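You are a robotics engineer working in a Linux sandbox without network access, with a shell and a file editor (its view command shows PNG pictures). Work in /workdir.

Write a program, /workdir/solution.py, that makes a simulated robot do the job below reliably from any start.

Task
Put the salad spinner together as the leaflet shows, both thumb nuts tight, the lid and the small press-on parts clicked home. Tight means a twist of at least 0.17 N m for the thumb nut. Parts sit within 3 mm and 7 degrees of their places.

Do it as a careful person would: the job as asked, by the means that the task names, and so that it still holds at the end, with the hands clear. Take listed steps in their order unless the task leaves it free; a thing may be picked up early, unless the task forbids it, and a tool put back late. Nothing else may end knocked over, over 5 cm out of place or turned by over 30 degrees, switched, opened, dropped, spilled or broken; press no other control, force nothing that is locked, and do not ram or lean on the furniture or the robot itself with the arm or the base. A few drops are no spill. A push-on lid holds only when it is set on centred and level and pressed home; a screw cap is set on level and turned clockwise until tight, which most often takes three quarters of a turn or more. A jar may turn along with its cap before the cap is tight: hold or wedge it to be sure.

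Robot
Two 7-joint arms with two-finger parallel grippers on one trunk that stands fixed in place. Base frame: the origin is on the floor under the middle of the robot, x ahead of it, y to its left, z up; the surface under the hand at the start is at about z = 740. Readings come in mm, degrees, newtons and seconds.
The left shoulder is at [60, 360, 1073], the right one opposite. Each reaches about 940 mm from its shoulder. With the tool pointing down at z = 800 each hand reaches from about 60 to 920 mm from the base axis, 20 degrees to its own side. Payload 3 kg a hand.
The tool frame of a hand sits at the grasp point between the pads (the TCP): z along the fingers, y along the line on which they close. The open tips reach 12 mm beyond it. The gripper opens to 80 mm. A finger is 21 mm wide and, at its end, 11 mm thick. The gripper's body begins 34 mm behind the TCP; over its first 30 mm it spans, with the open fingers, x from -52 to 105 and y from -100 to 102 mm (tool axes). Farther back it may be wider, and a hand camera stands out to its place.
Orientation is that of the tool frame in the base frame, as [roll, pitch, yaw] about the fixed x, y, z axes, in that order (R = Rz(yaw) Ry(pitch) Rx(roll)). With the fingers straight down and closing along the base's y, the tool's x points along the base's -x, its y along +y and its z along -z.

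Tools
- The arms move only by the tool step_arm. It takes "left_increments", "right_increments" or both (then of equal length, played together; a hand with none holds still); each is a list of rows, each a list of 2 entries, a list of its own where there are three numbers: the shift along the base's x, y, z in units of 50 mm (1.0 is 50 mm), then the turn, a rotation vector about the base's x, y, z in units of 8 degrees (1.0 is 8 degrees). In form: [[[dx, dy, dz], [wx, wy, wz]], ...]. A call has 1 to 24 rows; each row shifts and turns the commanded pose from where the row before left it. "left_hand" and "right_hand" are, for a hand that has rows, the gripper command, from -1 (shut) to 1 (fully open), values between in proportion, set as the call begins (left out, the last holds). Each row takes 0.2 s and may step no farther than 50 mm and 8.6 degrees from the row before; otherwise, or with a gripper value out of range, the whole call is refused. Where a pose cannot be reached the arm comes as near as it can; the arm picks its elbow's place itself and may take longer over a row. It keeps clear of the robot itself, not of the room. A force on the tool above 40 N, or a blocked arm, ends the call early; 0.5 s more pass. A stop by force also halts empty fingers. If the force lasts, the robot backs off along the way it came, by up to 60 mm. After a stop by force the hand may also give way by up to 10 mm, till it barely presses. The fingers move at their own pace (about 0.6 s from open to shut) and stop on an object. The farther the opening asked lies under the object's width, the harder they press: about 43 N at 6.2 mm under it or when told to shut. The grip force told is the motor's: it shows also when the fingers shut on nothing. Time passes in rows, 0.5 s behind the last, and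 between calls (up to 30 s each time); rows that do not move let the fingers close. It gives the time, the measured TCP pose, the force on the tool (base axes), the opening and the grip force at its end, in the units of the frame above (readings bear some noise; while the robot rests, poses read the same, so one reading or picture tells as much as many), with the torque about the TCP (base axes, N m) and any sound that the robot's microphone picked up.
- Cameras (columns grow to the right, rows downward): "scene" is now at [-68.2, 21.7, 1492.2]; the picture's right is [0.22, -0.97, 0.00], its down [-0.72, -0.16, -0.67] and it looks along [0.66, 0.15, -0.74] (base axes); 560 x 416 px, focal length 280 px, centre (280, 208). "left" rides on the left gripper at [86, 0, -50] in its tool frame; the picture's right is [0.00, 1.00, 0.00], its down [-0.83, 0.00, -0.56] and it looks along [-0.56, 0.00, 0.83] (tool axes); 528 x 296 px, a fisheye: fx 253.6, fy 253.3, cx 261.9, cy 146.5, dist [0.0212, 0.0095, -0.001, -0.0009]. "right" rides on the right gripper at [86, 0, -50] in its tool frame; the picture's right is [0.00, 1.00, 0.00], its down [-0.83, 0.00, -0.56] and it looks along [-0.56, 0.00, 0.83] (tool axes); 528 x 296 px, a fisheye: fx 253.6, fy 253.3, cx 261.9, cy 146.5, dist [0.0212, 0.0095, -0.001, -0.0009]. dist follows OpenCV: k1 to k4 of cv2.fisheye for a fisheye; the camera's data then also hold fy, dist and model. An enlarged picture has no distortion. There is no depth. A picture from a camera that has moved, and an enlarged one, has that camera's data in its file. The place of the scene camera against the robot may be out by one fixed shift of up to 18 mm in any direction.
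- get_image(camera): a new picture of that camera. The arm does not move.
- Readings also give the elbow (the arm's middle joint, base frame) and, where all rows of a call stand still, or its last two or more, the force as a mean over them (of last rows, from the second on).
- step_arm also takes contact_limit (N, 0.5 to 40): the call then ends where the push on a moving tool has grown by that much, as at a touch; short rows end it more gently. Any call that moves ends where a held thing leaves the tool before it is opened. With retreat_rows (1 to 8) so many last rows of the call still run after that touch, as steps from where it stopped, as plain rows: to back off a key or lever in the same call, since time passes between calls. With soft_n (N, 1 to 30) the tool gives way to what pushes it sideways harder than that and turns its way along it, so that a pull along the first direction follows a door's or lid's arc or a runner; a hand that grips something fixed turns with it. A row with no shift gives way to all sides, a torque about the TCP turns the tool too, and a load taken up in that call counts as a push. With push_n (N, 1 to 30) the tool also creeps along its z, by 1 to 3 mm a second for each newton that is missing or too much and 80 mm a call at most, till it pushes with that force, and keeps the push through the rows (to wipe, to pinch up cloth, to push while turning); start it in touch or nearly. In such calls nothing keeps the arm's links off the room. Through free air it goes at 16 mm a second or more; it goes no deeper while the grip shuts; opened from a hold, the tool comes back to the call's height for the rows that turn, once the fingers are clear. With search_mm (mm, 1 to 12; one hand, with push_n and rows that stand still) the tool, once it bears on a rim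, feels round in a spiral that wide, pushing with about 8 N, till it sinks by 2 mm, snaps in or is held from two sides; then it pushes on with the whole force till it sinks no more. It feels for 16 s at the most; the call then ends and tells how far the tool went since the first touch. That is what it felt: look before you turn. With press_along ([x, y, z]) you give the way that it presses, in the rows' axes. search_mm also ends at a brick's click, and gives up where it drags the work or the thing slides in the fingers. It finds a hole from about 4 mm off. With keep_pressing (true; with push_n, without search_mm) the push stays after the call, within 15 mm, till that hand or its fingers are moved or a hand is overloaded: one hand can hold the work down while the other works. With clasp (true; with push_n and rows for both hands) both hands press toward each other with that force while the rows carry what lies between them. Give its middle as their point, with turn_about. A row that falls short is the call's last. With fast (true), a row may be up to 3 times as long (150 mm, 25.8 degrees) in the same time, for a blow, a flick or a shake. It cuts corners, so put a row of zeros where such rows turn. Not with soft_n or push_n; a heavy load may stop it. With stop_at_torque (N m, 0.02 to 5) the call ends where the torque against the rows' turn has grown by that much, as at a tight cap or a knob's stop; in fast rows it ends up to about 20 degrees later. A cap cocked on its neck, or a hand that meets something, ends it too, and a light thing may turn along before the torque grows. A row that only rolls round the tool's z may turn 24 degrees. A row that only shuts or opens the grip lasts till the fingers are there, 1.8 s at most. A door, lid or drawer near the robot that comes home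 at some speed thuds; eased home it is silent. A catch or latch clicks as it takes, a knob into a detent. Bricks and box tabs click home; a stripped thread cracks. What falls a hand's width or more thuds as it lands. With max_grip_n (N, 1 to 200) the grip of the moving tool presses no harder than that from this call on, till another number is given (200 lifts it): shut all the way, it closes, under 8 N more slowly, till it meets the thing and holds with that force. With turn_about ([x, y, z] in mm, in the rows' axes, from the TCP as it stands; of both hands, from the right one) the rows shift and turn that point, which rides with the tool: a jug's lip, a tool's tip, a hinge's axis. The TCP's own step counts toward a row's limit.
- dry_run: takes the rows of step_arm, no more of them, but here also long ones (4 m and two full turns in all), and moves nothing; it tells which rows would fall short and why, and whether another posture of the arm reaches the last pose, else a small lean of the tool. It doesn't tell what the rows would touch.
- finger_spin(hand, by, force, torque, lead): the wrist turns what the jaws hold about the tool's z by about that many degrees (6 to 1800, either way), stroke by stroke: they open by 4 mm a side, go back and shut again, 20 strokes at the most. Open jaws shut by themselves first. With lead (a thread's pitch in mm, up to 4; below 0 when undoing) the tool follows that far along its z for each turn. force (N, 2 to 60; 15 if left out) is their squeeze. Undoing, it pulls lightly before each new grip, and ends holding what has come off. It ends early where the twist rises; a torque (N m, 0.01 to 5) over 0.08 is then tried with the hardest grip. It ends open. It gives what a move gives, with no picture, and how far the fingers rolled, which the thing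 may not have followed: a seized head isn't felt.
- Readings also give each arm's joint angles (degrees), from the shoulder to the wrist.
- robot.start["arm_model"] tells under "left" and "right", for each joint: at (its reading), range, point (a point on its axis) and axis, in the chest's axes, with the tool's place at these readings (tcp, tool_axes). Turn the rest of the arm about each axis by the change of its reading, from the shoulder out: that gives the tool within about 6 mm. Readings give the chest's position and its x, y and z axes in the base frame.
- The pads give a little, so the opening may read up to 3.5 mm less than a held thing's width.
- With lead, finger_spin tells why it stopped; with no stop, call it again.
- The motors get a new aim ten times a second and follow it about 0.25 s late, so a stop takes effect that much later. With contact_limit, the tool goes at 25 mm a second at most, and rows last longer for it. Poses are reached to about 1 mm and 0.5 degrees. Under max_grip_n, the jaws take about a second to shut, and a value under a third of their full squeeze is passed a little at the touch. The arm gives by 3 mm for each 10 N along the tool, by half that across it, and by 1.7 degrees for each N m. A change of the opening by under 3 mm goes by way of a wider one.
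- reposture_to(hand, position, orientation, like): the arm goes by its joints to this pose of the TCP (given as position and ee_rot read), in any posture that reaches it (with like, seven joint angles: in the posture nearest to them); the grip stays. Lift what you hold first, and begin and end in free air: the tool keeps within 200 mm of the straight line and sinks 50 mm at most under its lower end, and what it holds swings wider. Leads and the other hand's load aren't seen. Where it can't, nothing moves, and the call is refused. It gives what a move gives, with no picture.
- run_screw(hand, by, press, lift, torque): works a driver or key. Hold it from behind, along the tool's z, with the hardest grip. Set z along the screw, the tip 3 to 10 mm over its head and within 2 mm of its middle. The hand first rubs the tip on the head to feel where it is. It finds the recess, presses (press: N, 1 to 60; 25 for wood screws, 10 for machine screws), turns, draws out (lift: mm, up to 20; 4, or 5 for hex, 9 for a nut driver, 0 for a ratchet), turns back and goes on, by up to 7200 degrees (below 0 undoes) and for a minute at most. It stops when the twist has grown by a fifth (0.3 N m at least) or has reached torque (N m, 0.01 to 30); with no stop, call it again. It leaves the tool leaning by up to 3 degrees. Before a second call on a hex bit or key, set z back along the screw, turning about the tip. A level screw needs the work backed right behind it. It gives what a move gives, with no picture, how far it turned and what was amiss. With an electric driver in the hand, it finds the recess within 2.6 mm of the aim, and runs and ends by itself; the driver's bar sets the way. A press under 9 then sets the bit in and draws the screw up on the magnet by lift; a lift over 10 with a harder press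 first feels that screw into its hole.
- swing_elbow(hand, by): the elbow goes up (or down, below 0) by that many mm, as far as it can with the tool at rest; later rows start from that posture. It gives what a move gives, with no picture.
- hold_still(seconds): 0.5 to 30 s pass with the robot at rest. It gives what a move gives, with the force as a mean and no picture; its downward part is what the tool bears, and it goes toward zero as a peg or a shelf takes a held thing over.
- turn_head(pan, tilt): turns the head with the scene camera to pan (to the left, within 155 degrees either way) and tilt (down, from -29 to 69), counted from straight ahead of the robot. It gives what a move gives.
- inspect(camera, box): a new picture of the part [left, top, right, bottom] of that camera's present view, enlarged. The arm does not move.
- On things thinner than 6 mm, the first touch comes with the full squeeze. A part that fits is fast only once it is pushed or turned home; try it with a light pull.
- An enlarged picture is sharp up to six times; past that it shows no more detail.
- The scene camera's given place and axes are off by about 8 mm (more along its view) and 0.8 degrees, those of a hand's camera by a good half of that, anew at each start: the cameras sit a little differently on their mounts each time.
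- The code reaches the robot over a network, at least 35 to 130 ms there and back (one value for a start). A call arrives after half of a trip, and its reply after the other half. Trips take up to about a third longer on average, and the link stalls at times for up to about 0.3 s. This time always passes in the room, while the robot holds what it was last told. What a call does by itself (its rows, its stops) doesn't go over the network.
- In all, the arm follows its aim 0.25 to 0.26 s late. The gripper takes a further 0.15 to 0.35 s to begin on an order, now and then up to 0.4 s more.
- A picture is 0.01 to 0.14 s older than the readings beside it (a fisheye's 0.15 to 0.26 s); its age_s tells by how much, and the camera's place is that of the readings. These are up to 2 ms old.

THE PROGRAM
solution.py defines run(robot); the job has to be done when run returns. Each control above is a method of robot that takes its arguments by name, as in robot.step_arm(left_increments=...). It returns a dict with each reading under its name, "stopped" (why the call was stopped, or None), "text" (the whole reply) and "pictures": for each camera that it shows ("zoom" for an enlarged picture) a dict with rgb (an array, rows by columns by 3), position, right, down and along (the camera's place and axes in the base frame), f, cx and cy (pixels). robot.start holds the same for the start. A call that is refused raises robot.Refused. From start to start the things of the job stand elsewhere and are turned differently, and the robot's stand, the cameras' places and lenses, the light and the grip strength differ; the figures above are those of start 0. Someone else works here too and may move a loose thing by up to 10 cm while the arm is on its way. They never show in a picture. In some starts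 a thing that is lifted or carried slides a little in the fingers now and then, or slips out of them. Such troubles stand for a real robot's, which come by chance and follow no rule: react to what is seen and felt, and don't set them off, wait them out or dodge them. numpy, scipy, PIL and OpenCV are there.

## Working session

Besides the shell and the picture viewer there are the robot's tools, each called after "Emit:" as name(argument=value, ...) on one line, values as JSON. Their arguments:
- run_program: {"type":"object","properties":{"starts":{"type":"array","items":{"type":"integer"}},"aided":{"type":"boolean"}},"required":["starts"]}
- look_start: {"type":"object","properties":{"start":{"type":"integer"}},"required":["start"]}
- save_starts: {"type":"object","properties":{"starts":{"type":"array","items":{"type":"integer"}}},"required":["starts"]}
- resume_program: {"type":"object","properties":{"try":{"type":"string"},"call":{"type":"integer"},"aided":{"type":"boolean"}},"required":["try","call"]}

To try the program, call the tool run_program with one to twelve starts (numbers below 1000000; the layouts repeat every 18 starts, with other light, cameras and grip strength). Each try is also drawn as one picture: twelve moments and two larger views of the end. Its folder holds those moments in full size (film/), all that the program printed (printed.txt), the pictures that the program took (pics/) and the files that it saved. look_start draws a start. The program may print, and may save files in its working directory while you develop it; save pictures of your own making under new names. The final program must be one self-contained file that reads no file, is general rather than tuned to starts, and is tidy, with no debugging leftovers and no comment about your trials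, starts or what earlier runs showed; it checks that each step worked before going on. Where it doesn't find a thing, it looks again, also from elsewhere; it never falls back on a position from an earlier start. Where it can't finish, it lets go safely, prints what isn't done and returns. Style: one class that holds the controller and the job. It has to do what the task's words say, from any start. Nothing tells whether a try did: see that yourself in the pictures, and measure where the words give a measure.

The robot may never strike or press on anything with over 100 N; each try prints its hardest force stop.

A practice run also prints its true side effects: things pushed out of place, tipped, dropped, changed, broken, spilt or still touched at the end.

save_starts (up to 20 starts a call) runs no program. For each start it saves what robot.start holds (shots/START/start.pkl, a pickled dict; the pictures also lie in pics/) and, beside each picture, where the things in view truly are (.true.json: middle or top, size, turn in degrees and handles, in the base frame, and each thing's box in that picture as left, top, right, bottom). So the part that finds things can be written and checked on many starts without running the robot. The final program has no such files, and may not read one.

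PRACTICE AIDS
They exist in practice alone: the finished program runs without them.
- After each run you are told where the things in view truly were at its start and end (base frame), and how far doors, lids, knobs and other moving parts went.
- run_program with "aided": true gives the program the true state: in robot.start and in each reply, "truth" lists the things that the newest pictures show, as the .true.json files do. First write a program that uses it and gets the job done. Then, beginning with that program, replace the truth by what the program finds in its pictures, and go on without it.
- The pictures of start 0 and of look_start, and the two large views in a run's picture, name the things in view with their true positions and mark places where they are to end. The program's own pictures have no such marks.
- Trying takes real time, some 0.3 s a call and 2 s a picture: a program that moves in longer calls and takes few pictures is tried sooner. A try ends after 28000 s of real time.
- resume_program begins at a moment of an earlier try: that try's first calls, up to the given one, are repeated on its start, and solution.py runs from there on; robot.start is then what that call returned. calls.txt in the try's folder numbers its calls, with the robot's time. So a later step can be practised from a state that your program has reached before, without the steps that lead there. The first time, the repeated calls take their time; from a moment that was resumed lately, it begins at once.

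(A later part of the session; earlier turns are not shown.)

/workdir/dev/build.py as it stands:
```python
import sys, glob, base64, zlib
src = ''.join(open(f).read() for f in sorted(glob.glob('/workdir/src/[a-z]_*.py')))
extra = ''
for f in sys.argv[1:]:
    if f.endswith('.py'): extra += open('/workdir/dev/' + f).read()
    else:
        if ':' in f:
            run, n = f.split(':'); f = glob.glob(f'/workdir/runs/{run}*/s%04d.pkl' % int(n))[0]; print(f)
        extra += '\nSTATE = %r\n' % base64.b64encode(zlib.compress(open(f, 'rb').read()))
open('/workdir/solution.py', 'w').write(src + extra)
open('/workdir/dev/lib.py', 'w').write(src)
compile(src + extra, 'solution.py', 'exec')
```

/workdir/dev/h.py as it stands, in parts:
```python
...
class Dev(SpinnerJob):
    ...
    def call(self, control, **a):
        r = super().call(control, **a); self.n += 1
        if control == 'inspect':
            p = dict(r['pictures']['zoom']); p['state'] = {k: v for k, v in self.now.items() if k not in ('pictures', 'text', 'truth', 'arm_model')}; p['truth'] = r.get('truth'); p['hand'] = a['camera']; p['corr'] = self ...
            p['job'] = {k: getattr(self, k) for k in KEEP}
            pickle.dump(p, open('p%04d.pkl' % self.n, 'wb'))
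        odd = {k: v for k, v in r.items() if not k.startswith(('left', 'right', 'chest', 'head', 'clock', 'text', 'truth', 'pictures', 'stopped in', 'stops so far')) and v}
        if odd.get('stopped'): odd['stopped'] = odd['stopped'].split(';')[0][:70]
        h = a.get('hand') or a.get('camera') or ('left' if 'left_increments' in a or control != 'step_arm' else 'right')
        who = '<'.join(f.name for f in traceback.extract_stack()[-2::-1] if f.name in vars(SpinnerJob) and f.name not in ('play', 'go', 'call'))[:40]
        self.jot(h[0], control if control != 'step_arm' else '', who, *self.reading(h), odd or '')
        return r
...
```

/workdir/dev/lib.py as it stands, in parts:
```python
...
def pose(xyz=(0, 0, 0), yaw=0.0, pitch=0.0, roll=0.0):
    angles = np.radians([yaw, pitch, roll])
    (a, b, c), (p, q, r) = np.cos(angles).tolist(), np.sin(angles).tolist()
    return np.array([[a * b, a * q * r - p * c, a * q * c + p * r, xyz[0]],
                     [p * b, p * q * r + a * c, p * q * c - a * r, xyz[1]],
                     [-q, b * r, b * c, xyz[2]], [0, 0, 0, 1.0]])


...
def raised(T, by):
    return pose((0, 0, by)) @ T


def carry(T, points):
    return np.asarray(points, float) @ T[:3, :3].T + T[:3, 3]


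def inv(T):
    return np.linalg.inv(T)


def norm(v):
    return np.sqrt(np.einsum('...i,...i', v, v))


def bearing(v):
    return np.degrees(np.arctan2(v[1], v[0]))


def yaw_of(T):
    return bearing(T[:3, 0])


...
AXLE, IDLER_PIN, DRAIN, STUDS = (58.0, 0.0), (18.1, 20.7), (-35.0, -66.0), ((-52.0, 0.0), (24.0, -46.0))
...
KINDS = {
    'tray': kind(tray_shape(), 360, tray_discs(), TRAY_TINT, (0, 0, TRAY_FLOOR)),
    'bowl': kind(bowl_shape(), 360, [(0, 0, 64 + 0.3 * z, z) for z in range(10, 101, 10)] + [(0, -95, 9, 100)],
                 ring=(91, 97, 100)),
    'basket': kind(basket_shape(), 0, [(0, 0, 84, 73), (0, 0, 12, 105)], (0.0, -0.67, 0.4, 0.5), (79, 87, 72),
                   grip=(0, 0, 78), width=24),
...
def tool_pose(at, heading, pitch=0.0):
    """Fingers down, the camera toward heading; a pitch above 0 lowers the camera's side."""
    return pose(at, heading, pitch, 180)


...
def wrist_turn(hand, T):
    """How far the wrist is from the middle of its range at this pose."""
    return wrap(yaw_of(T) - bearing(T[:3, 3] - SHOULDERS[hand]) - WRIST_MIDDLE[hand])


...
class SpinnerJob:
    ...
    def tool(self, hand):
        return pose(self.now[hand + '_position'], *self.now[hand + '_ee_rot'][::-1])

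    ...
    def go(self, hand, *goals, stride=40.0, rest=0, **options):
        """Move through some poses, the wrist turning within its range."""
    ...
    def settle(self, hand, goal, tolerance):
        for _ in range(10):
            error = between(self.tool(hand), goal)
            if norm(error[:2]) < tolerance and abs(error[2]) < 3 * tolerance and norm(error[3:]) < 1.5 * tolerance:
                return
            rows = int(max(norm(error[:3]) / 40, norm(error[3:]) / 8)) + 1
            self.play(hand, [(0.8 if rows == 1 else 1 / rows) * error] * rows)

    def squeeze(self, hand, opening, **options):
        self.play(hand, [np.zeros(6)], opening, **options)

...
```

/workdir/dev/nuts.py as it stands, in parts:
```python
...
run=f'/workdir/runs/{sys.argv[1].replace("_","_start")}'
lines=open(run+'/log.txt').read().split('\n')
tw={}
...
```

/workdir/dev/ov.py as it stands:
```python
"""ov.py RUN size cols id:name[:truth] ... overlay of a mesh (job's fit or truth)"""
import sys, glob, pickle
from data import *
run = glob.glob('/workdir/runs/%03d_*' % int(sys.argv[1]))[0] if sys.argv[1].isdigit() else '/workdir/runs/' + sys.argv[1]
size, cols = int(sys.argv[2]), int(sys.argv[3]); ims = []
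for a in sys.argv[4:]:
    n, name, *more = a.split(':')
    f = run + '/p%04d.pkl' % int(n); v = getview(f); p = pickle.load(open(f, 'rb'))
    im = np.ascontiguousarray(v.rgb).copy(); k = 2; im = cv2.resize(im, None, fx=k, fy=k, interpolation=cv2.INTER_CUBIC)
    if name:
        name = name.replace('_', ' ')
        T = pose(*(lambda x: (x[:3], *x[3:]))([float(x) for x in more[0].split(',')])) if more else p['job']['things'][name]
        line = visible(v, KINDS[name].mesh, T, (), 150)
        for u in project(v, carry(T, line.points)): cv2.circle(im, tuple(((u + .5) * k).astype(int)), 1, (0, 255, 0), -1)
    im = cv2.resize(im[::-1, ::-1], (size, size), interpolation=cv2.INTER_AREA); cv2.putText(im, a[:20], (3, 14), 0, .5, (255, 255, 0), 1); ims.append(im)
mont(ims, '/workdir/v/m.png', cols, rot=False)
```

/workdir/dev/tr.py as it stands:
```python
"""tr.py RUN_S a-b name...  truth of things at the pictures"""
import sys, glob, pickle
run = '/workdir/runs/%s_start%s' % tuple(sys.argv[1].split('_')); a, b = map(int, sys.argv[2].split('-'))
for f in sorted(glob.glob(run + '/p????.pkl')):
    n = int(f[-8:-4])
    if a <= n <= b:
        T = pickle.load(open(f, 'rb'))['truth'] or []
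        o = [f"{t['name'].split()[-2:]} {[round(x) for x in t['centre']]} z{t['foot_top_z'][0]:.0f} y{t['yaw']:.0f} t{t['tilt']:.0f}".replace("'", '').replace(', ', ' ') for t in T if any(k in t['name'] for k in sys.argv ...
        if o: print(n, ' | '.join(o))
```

```bash
cd /workdir; python dev/lg.py 043_3 392-398 | cut -c1-170; python dev/lg.py 043_3 "/found nut|PLAN nut"; python dev/tr.py 043_3 1-60 nut | tail -4; python dev/tr.py 043_3 390-400 nut; sed -n 140,324p src/a_geometry.py
```

```text
#395 r travel<fetch [608.8 -422 949.2] [179.9 0 -0.3] F [1 -0.1 -0.2] w 31.6 
#396 r travel<fetch [608.4 -425.2 795.5] [179.9 0 -0.2] F [1.2 -0.4 0.6] w 31.6 
#397 r travel<fetch [609.1 -423.1 795.7] [179.9 0 -0.2] F [0.4 0.1 -0.4] w 31.6 
#398 locate stopper [614.6 -422.8 740 2.2] moved [5.5 0.5 0 0 0 2.2] score 0.23 282 
#398 locate nut 1 [609.6 -422.7 740 2.6] moved [0.5 0.6 0 0 0 2.6] score 0.40 334 
#398 locate nut 1 [607.3 -422.1 750.8 -6.2 90 0.] moved [-8.8 1.2 0 -0 0 173.8] score 0.35 337 
#398 locate nut 1 [609.6 -422.7 740 2.6] moved [0.5 0.6 0 0 0 2.6] score 0.40 334 
#398 FAILED nut 1 the nut 1 is no longer where it was [([610 -422 747] [740 754] 42 0) ([462 -172 747] [740 754] 77 0)] 
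#58 found nut 1 [609 -423 740 -0.4] 
#58 found nut 2 [461.6 -172.7 740 -0.3] 
#390 PLAN nut 1 [609.1 -423.3 740 -0.1] cost 0 ('right' array([609.1 -423.3 755.5 -0.1 0  180.]) (0 0) array([590 -180 744 0.])) 
#460 PLAN nut 1 [609.2 -423.5 740 -0.2] cost 0 ('right' array([609.2 -423.5 755.5 74.8 0  180.]) (0 0) array([590 -180 744 0.])) 
#480 PLAN nut 1 [590 -180 744 0.] cost 0 ('left' array([590  -180  759.5 0  0  180.]) (0 0) None) 
#573 PLAN nut 2 [461.9 -172.5 740 -0.3] cost 0 ('left' array([461.9 -172.5 755.5 -0.3 0  180.]) (0 0) None) 
#628 PLAN nut 2 [549.8 -180.6 744 0.2] cost 0 ('left' array([549.8 -180.6 759.5 0.2 0  180.]) (0 0) None) 
52 [thumb nut] [610 -422 747] z740 y42 t0 | [thumb nut] [462 -172 747] z740 y77 t0
54 [thumb nut] [610 -422 747] z740 y42 t0 | [thumb nut] [462 -172 747] z740 y77 t0
56 [thumb nut] [610 -422 747] z740 y42 t0 | [thumb nut] [462 -172 747] z740 y77 t0
58 [thumb nut] [610 -422 747] z740 y42 t0 | [thumb nut] [462 -172 747] z740 y77 t0
390 [thumb nut] [610 -422 747] z740 y42 t0 | [thumb nut] [462 -172 747] z740 y77 t0
398 [thumb nut] [610 -422 747] z740 y42 t0 | [thumb nut] [462 -172 747] z740 y77 t0


def hidden(mesh, eye, points):
    """Which of the points the mesh hides from the eye (all in the mesh's frame)."""
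    corners = mesh.points[mesh.faces[facing(mesh, eye)]] - eye
    if not len(corners) or not len(points):
        return np.zeros(len(points), bool)
    shares = np.linalg.inv(corners.transpose(2, 0, 1).swapaxes(0, 1)).astype(np.float32)
    rays = (points - eye).T.astype(np.float32)
    a, b, c = (shares[:, k] @ rays for k in range(3))
    return ((a > 0) & (b > 0) & (c > 0) & (a + b + c > 1.004)).any(0)


def contour(mesh, eye, count, wanted=lambda points: np.ones(len(points), bool)):
    """Evenly spread points, with their tangents, on the wanted edges that the eye sees of the mesh."""
    front = facing(mesh, eye)[mesh.sides]
    edges = np.vstack([mesh.edges[(front[:, 0] != front[:, 1]) | (front.all(1) & mesh.sharp)], mesh.drawn])
    start, run = mesh.points[edges[:, 0]], np.diff(mesh.points[edges], axis=1)[:, 0]
    sight = (start - eye) / norm(start - eye)[:, None]
    lengths = norm(np.cross(run, sight)) + 1e-9
    ends = np.cumsum(lengths)
    spots = (np.arange(8 * count) + 0.5) * ends[-1] / (8 * count)
    k = np.searchsorted(ends, spots)
    share = 1 - (ends[k] - spots) / lengths[k]
    points = start[k] + share[:, None] * run[k]
    seen = np.flatnonzero(wanted(points))
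    seen = seen[::max(1, round(len(seen) / count))]
    seen = seen[~hidden(mesh, eye, points[seen])]
    return Record(points=points[seen], tangents=(run[k] / norm(run[k])[:, None])[seen],
                  edges=edges[k][seen], share=share[seen])


# ---------------------------------------------------------------- pictures

def view_of(picture, correction, blinds=()):
    """A picture with its camera's corrected pose and the blinds (mesh, pose) that stand in it."""
    given = np.eye(4)
    axes = np.c_[picture['right'], picture['down'], picture['along']]
    given[:3, :3], given[:3, 3] = Rotation.from_matrix(axes).as_matrix(), picture['position']
    rgb = np.asarray(picture['rgb'])
    return Record(rgb=rgb, tone=cv2.GaussianBlur(np.log(rgb.astype(np.float32) + 20), (0, 0), 0.8),
                  given=given, pose=given @ correction, blinds=list(blinds), dist=picture.get('dist'),
                  f=np.array([picture['f'], picture.get('fy', picture['f'])]),
                  centre=np.array([picture['cx'], picture['cy']]) - 0.5)


def pixels(view, local):
    """The pixels of points given in the camera's frame."""
    if view.dist is None:
        return view.centre + view.f * local[..., :2] / np.maximum(local[..., 2:], 1e-3)
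    off = norm(local[..., :2]) + 1e-9
    angle = np.arctan2(off, local[..., 2])
    angle = angle * (1 + sum(k * np.minimum(angle, 1.4) ** (2 * i + 2) for i, k in enumerate(view.dist)))
    return view.centre + view.f * local[..., :2] * (angle / off)[..., None]


def project(view, points):
    return pixels(view, carry(inv(view.pose), points))


def on_level(view, pixel, z):
    """Where the ray through a pixel of an enlarged picture meets the level z."""
    flat = (np.asarray(pixel, float) - view.centre) / view.f
    ray = np.concatenate([flat, np.ones_like(flat[..., :1])], -1) @ view.pose[:3, :3].T
    return view.pose[:3, 3] + ray * ((z - view.pose[2, 3]) / ray[..., 2:])


def sample(image, at):
    return cv2.remap(image, at.astype(np.float32), None, cv2.INTER_LINEAR, borderMode=cv2.BORDER_REPLICATE)


def within(view, at, margin=3):
    return np.all((at >= margin) & (at <= np.array(view.rgb.shape[1::-1]) - 1 - margin), -1)


def traced(view, T, line):
    """The pixels and the picture's normals of a contour of a thing at pose T."""
    at = project(view, carry(T, line.points))
    along = project(view, carry(T, line.points + 0.05 * line.tangents)) - at
    along /= norm(along)[:, None] + 1e-12
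    return at, along[:, ::-1] * [1, -1]


def edges_near(view, at, normals, reach):
    """For each pixel: how far along its normal the likeliest edge lies, and how clear it is (0 to 1)."""
    steps = np.arange(-reach - 2, reach + 2.1, 0.5)
    line = at[:, None] + steps[:, None] * normals[:, None]
    aside = normals[:, None, ::-1] * [1, -1]
    tone = sum(sample(view.tone, line + s * aside) for s in (-1.5, 0, 1.5)) / 3
    slope = norm(tone[:, 2:] - tone[:, :-2])
    before, here, after = slope[:, :-2], slope[:, 1:-1], slope[:, 2:]
    peaks = np.where((here >= before) & (here > after), here, 0)
    clear = peaks ** 2 / (peaks ** 2 + 0.04 ** 2)
    best = np.argmax(clear * peaks ** 0.3 * np.exp(-0.7 * (steps[2:-2] / reach) ** 2), 1)
    b, h, a = (v[np.arange(len(at)), best] for v in (before, here, after))
    fraction = np.clip(0.5 * (b - a) / np.minimum(b - 2 * h + a, -1e-9), -0.5, 0.5)
    return steps[2:-2][best] + 0.5 * fraction, clear[np.arange(len(at)), best]


# ---------------------------------------------------------------- fitting shapes to pictures

def visible(view, mesh, T, blinds, count):
    """The contour of a thing at pose T, without what is out of the picture or behind a blind."""
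    eye = view.pose[:3, 3]
    line = contour(mesh, carry(inv(T), eye), count, lambda points: within(view, project(view, carry(T, points))))
    world, keep = carry(T, line.points), np.ones(len(line.points), bool)
    for blind, B in [*view.blinds, *blinds]:
        keep[keep] = ~hidden(blind, carry(inv(B), eye), carry(inv(B), world[keep]))
    return Record(points=line.points[keep], tangents=line.tangents[keep])


def fit(views, mesh, T, spread, blinds=(), reaches=(9, 5, 3, 2), count=400, mount_spread=None):
    """Move a thing's pose until its contours lie on the pictures' edges.

    spread tells how far each coordinate of the pose (shift and turn, in base axes) may be off.
    With mount_spread the camera's correction is found too. The score is the share of the contour
    that lies on an edge.
    """
    spread = np.r_[spread, mount_spread if mount_spread is not None else np.zeros(6)]
    free = np.flatnonzero(spread)
    stiffness = 1 / spread[free] ** 2
    x, score, seen = np.zeros(12), 0.0, 0
    for reach in reaches:
        here, marks = stepped(T, x[:6]), []
        for view in views:
            moved = Record(**{**vars(view), 'pose': view.pose @ twist(x[6:])})
            line = visible(moved, mesh, here, blinds, count)
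            if len(line.points):
                at, normals = traced(moved, here, line)
                off, clear = edges_near(moved, at, normals, reach)
                marks.append((view, line.points, at + off[:, None] * normals, normals, clear))
        seen = sum(len(m[1]) for m in marks)
        if seen < 20:
            return Record(pose=T, mount=np.eye(4), score=0.0, seen=seen)

        def misses(y):
            thing, mount = stepped(T, y[:6]), twist(y[6:])
            return np.concatenate([np.sum((pixels(v, carry(inv(v.pose @ mount) @ thing, p)) - goal) * n, 1)
                                   for v, p, goal, n, _ in marks])

        clear, miss = np.concatenate([m[4] for m in marks]), misses(x)
        slopes = np.stack([(misses(x + 1e-3 * np.eye(12)[k]) - miss) / 1e-3 for k in free], 1)
        step = np.zeros(len(free))
        for width in (1, 1, 0.6, 0.4, 0.3, 0.25, 0.25, 0.25):
            weight = 0.2 * clear / (1 + ((miss + slopes @ step) / (width * reach + 0.3)) ** 2) ** 2
            step = np.linalg.solve(slopes.T @ (slopes * weight[:, None]) + np.diag(stiffness),
                                   -slopes.T @ (weight * miss) - stiffness * x[free])
        x[free] += step
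        score = float(np.mean(clear * np.exp(-((miss + slopes @ step) / 1.3) ** 2)))
    return Record(pose=stepped(T, x[:6]), mount=twist(x[6:]), score=score, seen=seen)


def edge_directions(view):
    """For each pixel on an edge, twice the edge's direction as a vector."""
    gx, gy = (cv2.Sobel(view.tone, cv2.CV_32F, *d) / 8 for d in ((1, 0), (0, 1)))
    field = np.dstack([np.sum(gx * gx - gy * gy, 2), np.sum(2 * gx * gy, 2)])
    return field / (norm(field)[..., None] + 0.04 ** 2)


def locate(view, mesh, guesses, radius, spread, blinds=(), axes=((1, 0, 0), (0, 1, 0)), keep=3, count=400):
    """The best fit of a thing that lies within radius (mm, along two axes) of one of the guessed poses."""
    scale = view.f[0] / norm(guesses[0][:3, 3] - view.pose[:3, 3])
    step = max(radius / 14, 2 / scale)
    if not hasattr(view, 'directions'):
        view.directions = edge_directions(view)
    field = cv2.GaussianBlur(view.directions, (0, 0), 0.6 * step * scale)
    span = np.arange(-radius, radius + step / 2, step)
    shifts = np.array([(a, b) for a in span for b in span if np.hypot(a, b) <= radius + step]) @ np.array(axes)
    ranked = []
    for T in guesses:
        line = visible(view, mesh, T, blinds, count // 2)
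        if len(line.points) < 15:
            continue
        nx, ny = traced(view, T, line)[1].T
        at = project(view, carry(T, line.points) + shifts[:, None])
        match = np.sum(sample(field, at) * np.c_[nx * nx - ny * ny, 2 * nx * ny], 2) * within(view, at)
        match = match.mean(1)
        for _ in range(1 + keep // len(guesses)):
            k = np.argmax(match)
            ranked.append((match[k], pose(shifts[k]) @ T))
            match[norm(shifts - shifts[k]) < 2.5 * step] = -1
    ranked.sort(key=lambda r: -r[0])
    first = max(5, min(16, int(1.2 * step * scale) + 2))
    fits = [fit([view], mesh, T, spread, blinds, (first, 6, 4, 2), count) for _, T in ranked[:keep]]
    return max(fits, key=lambda f: f.score, default=Record(pose=guesses[0], score=0.0, seen=0))
```

```bash
cd /workdir; grep -h "FAILED" runs/0{37,39,43}*/log.txt /dev/null -H | sed 's#runs/##; s#/log.txt##' | grep -E "slipped|no longer" | cut -c1-190; grep -H "held thing left" runs/0{37,39,43}*/log.txt | sed 's#runs/##; s#/log.txt##' | cut -c1-130
cat > dev/e13.py <<'EOF'
def run(robot):
    j = Dev(robot)
    lid = [t for t in robot.start['truth'] if t['name'] == 'spinner lid'][0]
    L = pose((*lid['centre'][:2], 740), lid['yaw']); top = carry(L, (*AXLE, 75.5))
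    j.squeeze('left', 0); j.go('right', tool_pose((500, -400, 1050), 270))
    for y in (0, 30, 48, 70, 92, -48):
        out = []
        for x in (-62, -54, -48, -42, -36, -30, 30, 36, 44, 56, 76) if y in (30, 48, 70) else (-58, -50, -40, -30, 30, 40):
            T = tool_pose((0, 0, 0), 0); v = carry(T, (x, y, 0))
            heading = yaw_of(L) + 180 - bearing(v)
            options = [tool_pose((0, 0, 0), heading + d) for d in (0, 30, -30, 60, -60)]
            options = [pose(top - carry(T, (x, y, -20))) @ T for T in options]
            T = next(T for T in options if abs(wrist_turn('left', T)) < 148)
            j.go('left', raised(j.tool('left'), T[2, 3] + 20 - j.tool('left')[2, 3]), raised(T, 20), raised(T, -8), stride=30)
            j.settle('left', raised(T, -8), 0.7)
            j.go('left', raised(T, -41), stride=2.5, contact_limit=2)
            p = carry(inv(j.tool('left')), top); hint = str(j.now['stopped']).split(';')[0].split('asked')[-1]
            out.append(f'{p[0]:.0f}:{p[2]:.1f}' + ('' if j.now['stopped'] else 'free') + ('' if norm(j.tool('left')[:2, 3] - L[:2, 3]) > 114 else '*') + hint)
        print('y', y, *out)
    j.go('left', raised(j.tool('left'), 100)); r = robot.get_image(camera='left'); print([t for t in r['truth'] if t['name'] == 'spinner lid'], lid['centre'])
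EOF
python dev/build.py h.py e13.py
```

```text
037_start0:#47 117s FAILED bush the bush is no longer where it was [([568.0, -33.0, 752.0], [744.0, 760.0], -135.0, 0)]
037_start17:#176 406s FAILED basket the basket is no longer where it was [([631.0, 272.0, 802.0], [749.0, 855.0], 27.0, 0)]
037_start2:#64 144s FAILED basket the basket is no longer where it was [([854.0, 670.0, 792.0], [740.0, 844.0], -17.0, 0)]
039_start0:#296 533s FAILED nut 1 the nut 1 is no longer where it was [([808.0, 147.0, 747.0], [740.0, 754.0], -65.0, 0), ([483.0, 96.0, 747.0], [740.0, 754.0], 175.0, 0)]
039_start0:#697 1181s FAILED grip the grip is no longer where it was [([710.0, 0.0, 754.0], [741.0, 768.0], 151.0, 90)]
039_start11:#693 996s FAILED nut 2 the spinner is no longer where it was [([821.0, 169.0, 888.0], [879.0, 896.0], -82.0, 7), ([732.0, 163.0, 894.0], [885.0, 902.0], 165.0, 7)]
039_start11:#742 1100s FAILED nut 2 the nut 2 is no longer where it was [([560.0, -82.0, 872.0], [865.0, 879.0], 127.0, 0), ([636.0, -36.0, 872.0], [865.0, 879.0], 13.0, 0)]
039_start11:#778 1174s FAILED nut 2 the nut 2 is no longer where it was [([560.0, -82.0, 872.0], [865.0, 879.0], 127.0, 0), ([636.0, -36.0, 872.0], [865.0, 879.0], 13.0, 0)]
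039_start11:#818 1258s FAILED nut 2 the nut 2 is no longer where it was [([560.0, -82.0, 872.0], [865.0, 879.0], 127.0, 0), ([636.0, -36.0, 872.0], [865.0, 879.0], 13.0, 0)]
039_start8:#233 457s FAILED small gear the small gear slipped out of the fingers [([535.0, -3.0, 745.0], [740.0, 750.0], -117.0, 0)]
043_start1:#241 490s FAILED idler gear the idler gear slipped out of the fingers [([633.0, 52.0, 761.0], [742.0, 781.0], -168.0, 90)]
043_start14:#367 709s FAILED nut 2 the spinner is no longer where it was [([589.0, 248.0, 892.0], [885.0, 899.0], -157.0, 0), ([616.0, 598.0, 868.0], [861.0, 875.0], 111.0, 0)]
043_start14:#504 977s FAILED button the spinner is no longer where it was [([672.0, 585.0, 896.0], [885.0, 908.0], 141.0, 0)]
043_start14:#595 1140s FAILED crank the crank slipped out of the fingers [([517.0, -345.0, 753.0], [740.0, 767.0], 97.0, 0)]
043_start14:#766 1421s FAILED grip the grip is no longer where it was [([743.0, 598.0, 750.0], [740.0, 761.0], 119.0, 90)]
043_start3:#63 137s FAILED bush the bush is no longer where it was [([694.0, -119.0, 752.0], [744.0, 760.0], 13.0, 0)]
043_start3:#398 711s FAILED nut 1 the nut 1 is no longer where it was [([610.0, -422.0, 747.0], [740.0, 754.0], 42.0, 0), ([462.0, -172.0, 747.0], [740.0, 754.0], 77.0, 0)]
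043_start3:#593 1078s FAILED nut 2 the spinner is no longer where it was [([508.0, 80.0, 868.0], [861.0, 875.0], 59.0, 0), ([637.0, 131.0, 891.0], [884.0, 898.0], -41.0, 0)]
043_start3:#772 1407s FAILED button the spinner is no longer where it was [([546.0, 118.0, 895.0], [884.0, 907.0], -66.0, 0)]
043_start5:#650 1112s FAILED button the spinner is no longer where it was [([728.0, 358.0, 896.0], [884.0, 908.0], -153.0, 1)]
039_start11:#707 1017s l  travel<park<take_turn<from_above<overvie [608.9, -40.4, 918.7] [-179.9, -2.5, 84.1] F [0.4, -0.1, -0.3] 
039_start8:#233 457s l  travel<bring<insert<insert<assemble<run< [534.5, -4.9, 873.1] [179.9, 0.6, 118.0] F [-1.8, 0.2, 1.3] M [0.
043_start14:#595 1140s r  travel<put_down<fetch<put_in<insert<inse [524.2, -293.4, 955.1] [-179.8, -0.2, 127.2] F [0.4, -0.7, -0.2
```

Emit:
run_program(starts=[0], aided=true)

```text
start 0: the program crashed; ended at 7 s after 3 calls; force stops 1, the hardest at 40 N; side effects: spinner bowl is still touched; picture: runs/044_start0/film.png
truly, at the start (base frame, mm): spinner bowl middle [566.0, 288.0, 790.0], turned 83.0 degrees; pivot bush middle [653.0, -65.0, 752.0], turned -131.0 degrees; spinner basket middle [757.0, 531.0, 792.0], turned -91.0 degrees; small gear middle [623.0, -221.0, 745.0], turned -13.0 degrees; idler gear middle [601.0, 114.0, 745.0], turned 67.0 degrees; large gear middle [660.0, 6.0, 768.0], turned -90.0 degrees; gear cover middle [745.0, -64.0, 758.0], turned -90.0 degrees; spinner crank middle [523.0, -245.0, 753.0], turned 53.0 degrees; spinner lid middle [541.0, 525.0, 778.0], turned 3.0 degrees; thumb nut middle [725.0, 136.0, 747.0], turned -64.0 degrees; thumb nut middle [483.0, 96.0, 747.0], turned 175.0 degrees; brake button middle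 [821.0, -114.0, 751.0], turned 180.0 degrees; drain stopper middle [478.0, 144.0, 751.0], turned 56.0 degrees; axle cap middle [455.0, -128.0, 746.0], turned 134.0 degrees; spinner grip middle [846.0, 8.0, 750.0], turned 94.0 degrees; gear tray middle [645.0, -64.0, 749.0], turned -90.0 degrees
truly, at the end (base frame, mm): spinner bowl middle [565.0, 290.0, 790.0], turned 83.0 degrees; pivot bush middle [653.0, -65.0, 752.0], turned -131.0 degrees; spinner basket middle [757.0, 531.0, 792.0], turned -91.0 degrees; small gear middle [623.0, -221.0, 745.0], turned -13.0 degrees; idler gear middle [601.0, 114.0, 745.0], turned 67.0 degrees; large gear middle [660.0, 6.0, 768.0], turned -90.0 degrees; gear cover middle [745.0, -64.0, 758.0], turned -90.0 degrees; spinner crank middle [523.0, -245.0, 753.0], turned 53.0 degrees; spinner lid middle [541.0, 525.0, 778.0], turned 3.0 degrees; thumb nut middle [725.0, 136.0, 747.0], turned -64.0 degrees; thumb nut middle [483.0, 96.0, 747.0], turned 175.0 degrees; brake button middle [821.0, -114.0, 751.0], turned 180.0 degrees; drain stopper middle [478.0, 144.0, 751.0], turned 56.0 degrees; axle cap middle [455.0, -128.0, 746.0], turned 134.0 degrees; spinner grip middle [846.0, 8.0, 750.0], turned 94.0 degrees; gear tray middle [645.0, -64.0, 749.0], turned -90.0 degrees
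Traceback (most recent call last):
  File "solution.py", line 1667, in run
    j.go('left', raised(j.tool('left'), T[2, 3] + 20 - j.tool('left')[2, 3]), raised(T, 20), raised(T, -8), stride=30)
    ~~~~^^^^^^^^^^^^^^^^^^^^^^^^^^^^^^^^^^^^^^^^^^^^^^^^^^^^^^^^^^^^^^^^^^^^^^^^^^^^^^^^^^^^^^^^^^^^^^^^^^^^^^^^^^^^^^
  File "solution.py", line 914, in go
    return self.play(hand, steps + [np.zeros(6)] * rest, **options)
           ~~~~~~~~~^^^^^^^^^^^^^^^^^^^^^^^^^^^^^^^^^^^^^^^^^^^^^^^
  File "solution.py", line 899, in play
    raise RuntimeError(f'the {hand} arm was stopped: {stopped}')
RuntimeError: the left arm was stopped: stopped in row 10 (left hand): the force on the tool passed its limit at 40 N (the readings are from after the stop); the commanded pose is now the measured one
```

```bash
cd /workdir; python - <<'EOF'
s = open('dev/e13.py').read()
s = s.replace("""top = carry(L, (*AXLE, 75.5))
    j.squeeze('left', 0); j.go('right', tool_pose((500, -400, 1050), 270))
""", """j.go('right', tool_pose((500, -400, 1050), 270))
    G = tool_pose(carry(L, KINDS['lid'].grip), yaw_of(L) + 24); L2 = L @ pose(yaw=170); G2 = L2 @ inv(L) @ G
    j.go('left', raised(G, 200), raised(G, 20), opening=30); j.go('left', G, stride=5); j.squeeze('left', 0); j.go('left', raised(G, 5), raised(L @ pose(yaw=85) @ inv(L) @ G, 5), raised(G2, 5))
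    j.go('left', G2, stride=2, contact_limit=4); j.squeeze('left', 30); j.go('left', raised(G2, 100)); j.squeeze('left', 0)
    lid = [t for t in robot.get_image(camera='left')['truth'] if t['name'] == 'spinner lid'][0]
    L = pose((*lid['centre'][:2], 740), lid['yaw']); top = carry(L, (*AXLE, 75.5))
""").replace("T[2, 3] + 20 - j.tool('left')[2, 3]), raised(T, 20)", "T[2, 3] + 30 - j.tool('left')[2, 3]), raised(T, 30)")
open('dev/e13.py', 'w').write(s)
s = open('dev/h.py').read()
s = s.replace("odd['stopped'].split(';')[0][:70]", "odd['stopped'].split(';')[0].replace('the force on the tool changed by as much as was asked', 'TOUCH').replace('stopped in ', '')[:110]")
open('dev/h.py', 'w').write(s)
EOF
python dev/build.py h.py e13.py
```

```text
(no output)
```

Emit:
run_program(starts=[0], aided=true)

```text
start 0: the program ran to its end; ended at 309 s after 170 calls; force stops 1, the hardest at 40 N; side effects: none; picture: runs/045_start0/film.png
truly, at the start (base frame, mm): spinner bowl middle [566.0, 288.0, 790.0], turned 83.0 degrees; pivot bush middle [653.0, -65.0, 752.0], turned -131.0 degrees; spinner basket middle [757.0, 531.0, 792.0], turned -91.0 degrees; small gear middle [623.0, -221.0, 745.0], turned -13.0 degrees; idler gear middle [601.0, 114.0, 745.0], turned 67.0 degrees; large gear middle [660.0, 6.0, 768.0], turned -90.0 degrees; gear cover middle [745.0, -64.0, 758.0], turned -90.0 degrees; spinner crank middle [523.0, -245.0, 753.0], turned 53.0 degrees; spinner lid middle [541.0, 525.0, 778.0], turned 3.0 degrees; thumb nut middle [725.0, 136.0, 747.0], turned -64.0 degrees; thumb nut middle [483.0, 96.0, 747.0], turned 175.0 degrees; brake button middle [821.0, -114.0, 751.0], turned 180.0 degrees; drain stopper middle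 [478.0, 144.0, 751.0], turned 56.0 degrees; axle cap middle [455.0, -128.0, 746.0], turned 134.0 degrees; spinner grip middle [846.0, 8.0, 750.0], turned 94.0 degrees; gear tray middle [645.0, -64.0, 749.0], turned -90.0 degrees
truly, at the end (base frame, mm): spinner bowl middle [596.0, 261.0, 790.0], turned 61.0 degrees; pivot bush middle [653.0, -65.0, 752.0], turned -131.0 degrees; spinner basket middle [757.0, 531.0, 792.0], turned -91.0 degrees; small gear middle [623.0, -221.0, 745.0], turned -13.0 degrees; idler gear middle [601.0, 114.0, 745.0], turned 67.0 degrees; large gear middle [660.0, 6.0, 768.0], turned -90.0 degrees; gear cover middle [745.0, -64.0, 758.0], turned -90.0 degrees; spinner crank middle [523.0, -245.0, 753.0], turned 53.0 degrees; spinner lid middle [548.0, 527.0, 778.0], turned 173.0 degrees; thumb nut middle [725.0, 136.0, 747.0], turned -64.0 degrees; thumb nut middle [483.0, 96.0, 747.0], turned 175.0 degrees; brake button middle [821.0, -114.0, 751.0], turned 180.0 degrees; drain stopper middle [478.0, 144.0, 751.0], turned 56.0 degrees; axle cap middle [455.0, -128.0, 746.0], turned 134.0 degrees; spinner grip middle [846.0, 8.0, 750.0], turned 94.0 degrees; red napkin middle [616.0, -596.0, 762.0]
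y 0 -58:-61.6freeNone -50:-44.1* -40:-44.0* -29:-33.1* 30:-33.0* 41:-46.2*
y 30 -61:-61.5freeNone -55:-62.0freeNone -47:-59.4freeNone -43:-46.1* -36:-45.8* -31:-33.2* 29:-33.1* 35:-45.8*stopped in row 9 (left hand): the force on the tool passed its limit at 40 N (the readings are from after the stop) 44:-46.1* 56:-61.2freeNone 75:-62.0freeNone
y 48 -61:-62.5freeNone -54:-60.8freeNone -49:-59.0 -41:-48.6 -36:-42.5 -31:-33.0 30:-33.3 37:-42.1 43:-49.9 57:-60.0freeNone 76:-62.4freeNone
y 70 -62:-62.3freeNone -54:-60.0freeNone -49:-61.3freeNone -41:-50.7 -36:-46.4 -30:-33.1 30:-33.1 37:-46.6 44:-57.7 56:-61.4freeNone 76:-61.2freeNone
y 92 -59:-61.2freeNone -51:-60.0freeNone -39:-61.8freeNone -29:-33.1 31:-33.1 39:-61.7freeNone
y -48 -57:-61.0freeNone -50:-55.9 -40:-41.3 -29:-32.2 30:-31.1 41:-40.6
[{'name': 'spinner lid', 'centre': [548.0, 527.0, 778.0], 'size': [200.0, 200.0, 76.0], 'yaw': 173.0, 'tilt': 0, 'foot_top_z': [740.0, 816.0]}] [541.0, 526.0, 778.0]
```

```bash
cd /workdir/dev; python ov.py 043_start3 500 3 398: 398:nut_1:609.6,-422.7,740,0 $(ls ../runs/043_start3/p04[6-9]*.pkl | sed 's/.*p0\([0-9]*\).pkl/\1:/' | head -4); sed -n 1,221p ../src/c_survey.py
```

```text
# ---------------------------------------------------------------- finding things in pictures from above

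def tints(view):
    """Each pixel's brightness, redness and yellowness against those of the table."""
    r, g, b = np.log(cv2.GaussianBlur(view.rgb, (0, 0), 1).astype(np.float32) + 8).transpose(2, 0, 1)
    tint = np.dstack([(r + g + b) / 3, r - g, g - b])
    some, wood = tint[::4, ::4].reshape(-1, 3), WOOD
    for width in (0.3, 0.2, 0.15):
        weight = np.exp(-norm((some - wood) / [3 * width, width, width]) ** 2)
        wood = (weight @ some + 50 * wood) / (weight.sum() + 50)
    return (tint - wood).astype(np.float32)


def likeness(view, points, *wanted):
    """How like the nearest of the wanted tints the picture is at some points (0 to 1)."""
    if not hasattr(view, 'tint'):
        view.tint = tints(view)
    tint = sample(view.tint, project(view, points))
    spreads = [[w[3], *(0.09 + 0.1 * np.abs(w[1:3] + WOOD[1:]))] for w in wanted]
    return np.max([np.exp(-0.5 * norm((tint - w[:3]) / s) ** 2) for w, s in zip(wanted, spreads)], 0)


def unhidden(view, points, blinds=()):
    """Which points lie in the picture and clear of the blinds' outlines."""
    covered = np.zeros(view.rgb.shape[:2], np.uint8)
    for mesh, T in [*view.blinds, *blinds]:
        outline = cv2.convexHull(np.clip(project(view, carry(T, mesh.points)), -3000, 3000).astype(np.int32))
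        cv2.fillConvexPoly(covered, outline, 1)
    at = project(view, points)
    return within(view, at) & (sample(covered, at) == 0)


def mosaic(views, points, *wanted):
    """The likeness of some points to the wanted tints, as a mean over the pictures that show them."""
    seen = [unhidden(view, points) for view in views]
    return sum(s * likeness(view, points, *wanted) for s, view in zip(seen, views)) / (sum(seen) + 0.01)


def level_grid(centre, half, step, z):
    span = np.arange(-half, half + step / 2, step)
    x, y = np.meshgrid(span + centre[0], span + centre[1])
    return np.dstack([x, y, np.full_like(x, z)])


def rings_round(middle, radii, n=32):
    return np.multiply.outer(radii, circle(1, n=n)) + middle


def round_spots(view, ring):
    """The roundish outlines of that size (least and greatest radius, height), each as (clearness, middle)."""
    least, most, height = ring
    step = 1 if most < 40 else 2
    grid = level_grid(on_level(view, view.centre, TABLE), 260, step, TABLE + height)
    tone = sample(cv2.GaussianBlur(view.tone, (0, 0), 0.5 * step), project(view, grid))
    gx, gy = (cv2.Sobel(tone, cv2.CV_32F, *d) / 8 for d in ((1, 0), (0, 1)))
    xx, xy, yy = np.sum(gx * gx, 2), np.sum(gx * gy, 2), np.sum(gy * gy, 2)
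    scale, total = (unhidden(view, grid) / (xx + yy + 0.045 ** 2)).astype(np.float32), 0
    for angle in range(0, 180, 15):
        c, s = map(float, polar(1, angle)[:2])
        across = (c * c * xx + 2 * c * s * xy + s * s * yy) * scale
        across = np.pad(across * across * across, most)
        for side in (-1, 1):
            corners = [(most + round(r * s), most + round(r * c)) for r in side * np.arange(least, most + 1, step) / step]
            total = total + reduce(np.maximum, (across[i:i + len(grid), k:k + len(grid)] for i, k in corners)) / 24
    total = cv2.GaussianBlur(total, (0, 0), 1.5)
    peaks = (total == cv2.dilate(total, np.ones((21, 21)))) & (total > 0.3)
    return list(zip(total[peaks], grid[peaks]))


def by_colour(views, part, yaws, lift=0.0, region=lambda x, y: True):
    """The pose at which a large thing's outline holds most of its colour, and its surroundings least."""
    grid, options = level_grid((650, 150), 750, 5, TABLE + lift + part.ring[2]), []
    ground = mosaic(views, grid, *{WOOD_TINT, TRAY_TINT} - {part.tint})
    votes = (mosaic(views, grid, part.tint) - ground) * region(grid[..., 0], grid[..., 1])
    half = int(part.radius / 5) + 6
    for yaw in yaws:
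        inside = np.zeros((2 * half + 1,) * 2, np.uint8)
        outline = carry(pose(yaw=yaw), part.mesh.points)[:, :2] / 5 + half
        cv2.fillConvexPoly(inside, cv2.convexHull(outline.round().astype(np.int32)), 1)
        around = cv2.dilate(inside, np.ones((7, 7))) - inside
        match = cv2.filter2D(votes, -1, inside / inside.sum() - around / around.sum(), borderType=cv2.BORDER_CONSTANT)
        options.append((match.max(), yaw, grid.reshape(-1, 3)[match.argmax()]))
    _, yaw, at = max(options, key=lambda option: option[0])
    return pose((*at[:2], TABLE), yaw)


def leaflet_in(views, tray):
    """The pose of the leaflet, which stands behind the tray and faces the robot."""
    T = by_colour(views, LEAFLET, range(-21, 22, 3), 0, lambda x, y: (x > tray[0, 3] + TRAY_HALF[0]) & (y > tray[1, 3] - 250))
    fits = [fit(views, LEAFLET.mesh, T @ pose((0, y, 0)), [10, 20, 0, 0, 0, 3], reaches=(16, 10, 5, 3)) for y in (-25, 0, 25)]
    return max(fits, key=lambda f: f.score).pose


def large_thing(views, name, tray=None, lift=0.0):
    """The best fit of the tray, the bowl, the basket, the cover or the lid, which may be lifted by the bowl."""
    part, fits = KINDS[name], []
    if name in ('bowl', 'basket'):
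        spots = sorted((spot for view in views for spot in round_spots(view, part.ring)), key=lambda spot: -spot[0])
        guesses = [pose((*at[:2], TABLE)) for _, at in spots[:4]]
    else:
        guesses = [by_colour(views, part, range(0, 1 if name == 'lid' else 360, 5), lift)]
    for T in guesses:
        T[2, 3] = lift + (TABLE if tray is None else floor_at(tray, T[:3, 3]))
        turns = (0, 180) if name == 'tray' else (0,)
        if name in MARKS:
            radius, z = MARKS[name]
            marked = mosaic(views, rings_round(T[:3, 3] + z * UP, radius + np.arange(-6, 7, 3), 180), MARK_TINT).sum(0)
            turns = 2 * np.argmax(ndimage.uniform_filter1d(marked, 5, mode='wrap')) + np.array([85, 90, 95])
        shown = [unhidden(view, carry(T, part.mesh.points)[None]).mean() for view in views]
        best = [view for view, share in zip(views, shown) if share >= 0.8 * max(shown)]
        fits += [fit(best, part.mesh, T @ pose(yaw=turn), [8, 8, 0, 0, 0, 4], reaches=(14, 9, 5, 3, 2)) for turn in turns]
    return max(fits, key=lambda f: f.score, default=Record(score=0.0))


def floor_at(tray, at):
    return TABLE + TRAY_FLOOR * np.all(np.abs(carry(inv(tray), (*at[:2], 0))[:2]) < TRAY_HALF)


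def middle_of(name, T):
    return carry(T, KINDS[name].height / 2 * UP)


def resting(name, at, yaw, tilt=0.0):
    """The pose of a part that rests on the level at[2], with its middle over at."""
    T = pose(yaw=yaw, pitch=tilt)
    return pose(at - np.r_[middle_of(name, T)[:2], carry(T, KINDS[name].mesh.points)[:, 2].min() * (tilt > 0)]) @ T


def refit(view, name, at, radius, tilt=0, count=400):
    """The best fit of a part that rests at a tilt near a point, turned in any way."""
    part = KINDS[name]
    yaws = np.arange(0, 360, 15) if tilt else np.arange(0, part.period or 1, 6 if name in TEETH else 10)
    return locate(view, part.mesh, [resting(name, at, yaw, tilt) for yaw in yaws], radius, [4, 4, 0, 0, 0, 8], keep=2, count=count)


def colouring(view, part, at):
    """How well a place shows a part's colour, with table or tray round it (0 to 1)."""
    radius = part.discs[0, 2]
    own = likeness(view, rings_round(at, np.linspace(0.2, 0.9, 5) * radius), part.tint).mean()
    ground = likeness(view, rings_round(at, radius + np.array([14, 19, 24])), WOOD_TINT, TRAY_TINT).mean()
    return min(1.0, 0.1 + 2 * own) * min(1.0, 0.1 + 2.5 * ground)


def judged(views, name, at, radius=9):
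    """The best fit of a small part near a point, standing or lying, with its worth over the pictures."""
    part, best = KINDS[name], Record(worth=0.0)
    for tilt in (0, *part.rests):
        if best.worth < 0.8:
            f = refit(views[0], name, at, radius, tilt, 160)
            fits = [f] + [fit([view], part.mesh, f.pose, [3, 3, 0, 0, 0, 3], count=160) for view in views[1:]]
            colours = [colouring(view, part, middle_of(name, f.pose)) for view in views]
            worth = np.mean([g.score for g in fits]) * np.mean(colours) ** 0.5 * (0.9 if tilt else 1)
            best = max(best, Record(name=name, pose=f.pose, worth=worth), key=lambda b: b.worth)
    return best


def small_things(views, wanted, known, empty):
    """Fits of the wanted small parts, away from the known things and from the places known to be empty."""
    tray, large = known['tray'], [(KINDS[name].mesh, T) for name, T in known.items() if 60 < KINDS[name].radius < 150]
    taken = [(carry(tray, (x, y, 0)), r) for x, y, r in HOLDERS] + [(at, 6) for at in empty]
    taken += [(middle_of(name, T), KINDS[name].discs[0, 2]) for name, T in known.items() if KINDS[name].radius < 60]
    spots, table = [], []
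    for ring in {KINDS[name].ring for name in wanted}:
        fitting = [name for name in wanted if KINDS[name].ring == ring]
        for view in views:
            spots += [(clearness * max(colouring(view, KINDS[name], at) for name in fitting), at, fitting)
                      for clearness, at in round_spots(view, ring)]
    for _, at, fitting in sorted(spots, key=lambda spot: -spot[0]):
        outline = rings_round(at, [KINDS[fitting[0]].ring[1]])
        shown = sorted((view for view in views if unhidden(view, outline, large).mean() > 0.75),
                       key=lambda view: norm(at - view.pose[:3, 3]))[:3]
        if not shown or any(norm(at[:2] - middle[:2]) < radius + 4 for middle, radius in taken):
            continue
        colours = {name: np.mean([colouring(view, KINDS[name], at) for view in shown]) for name in fitting}
        fits = {name: judged(shown, name, np.r_[at[:2], floor_at(tray, at)])
                for name in fitting if colours[name] > max(0.15, 0.4 * max(colours.values()))}
        table.append([fits.get(name, Record(worth=0.0)) for name in wanted])
        best = max(table[-1], key=lambda f: f.worth)
        taken += [(at, 6)]
        if best.worth > 0.55:
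            taken += [(carry(best.pose, (x, y, KINDS[best.name].height / 2)), r) for x, y, r, _ in KINDS[best.name].discs]
        if len(table) >= len(wanted) + 8:
            break
    worths = np.array([[f.worth for f in row] for row in table]).reshape(-1, len(wanted))
    return [table[i][k] for i, k in zip(*linear_sum_assignment(-worths)) if worths[i, k] > 0.4]


def on_top(view, name, lid, covered, taken):
    """The best fit of a small part that rests on the lid or on its cover, away from the taken places."""
    part, cover, best = KINDS[name], discs_of('cover', lid), Record(worth=0.0)

    def level(at):
        return lid[2, 3] + LID_TOP + COVER_TOP * (covered and clearance(at[None] * [1, 1, 0], cover) < 0)

    for spot in carry(lid, [at for at in level_grid((0, 0), 80, 40, 0).reshape(-1, 3) if norm(at) < 100]):
        for z in {level(at) for at in circle(25, n=8) + spot}:
            for f in (refit(view, name, np.r_[spot[:2], z], 28, tilt, 160) for tilt in (0, *part.rests)):
                at = middle_of(name, f.pose)
                colour = likeness(view, rings_round(at, np.linspace(0.3, 0.8, 4) * part.discs[0, 2]), part.tint).mean()
                f.worth = f.score * min(1.0, 0.5 + 2 * colour) * min(1.0, f.seen / 80)
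                if level(at) == z and norm((at - lid[:3, 3])[:2]) < 100 and all(norm((at - other)[:2]) > 14 for other in taken):
                    best = max(best, f, key=lambda f: f.worth)
    return best


def calibrated(views, name, T):
    """The fit of a part and of the camera's place on the hand, from pictures taken round the part."""
    mesh = KINDS[name].mesh
    fits = [locate(view, mesh, [T], 20, [6, 6, 12, 0, 0, 3], keep=2) for view in views]
    slopes, misses = [np.c_[np.zeros((3, 3)), 0.05 * np.eye(3)]], [np.zeros(3)]
    for view, f in zip(views, fits):
        slopes.append(f.score * np.c_[np.eye(3), -view.pose[:3, :3]] * [1, 1, 0, 1, 1, 1])
        misses.append(f.score * between(T, f.pose)[:3])
    start = np.linalg.lstsq(np.vstack(slopes), np.concatenate(misses), rcond=None)[0]
    moved = [Record(**{**vars(view), 'pose': view.pose @ pose(start[3:])}) for view in views]
    T = stepped(T, np.r_[start[:3], 0, 0, np.median([between(T, f.pose)[5] for f in fits])])
    f = fit(moved, mesh, T, [8, 8, 0, 0, 0, 3], (), (20, 14, 9, 5, 3, 2, 2), 500, [5, 5, 6, 0.5, 0.5, 0.5])
    f.mount = pose(start[3:]) @ f.mount
    return f
```

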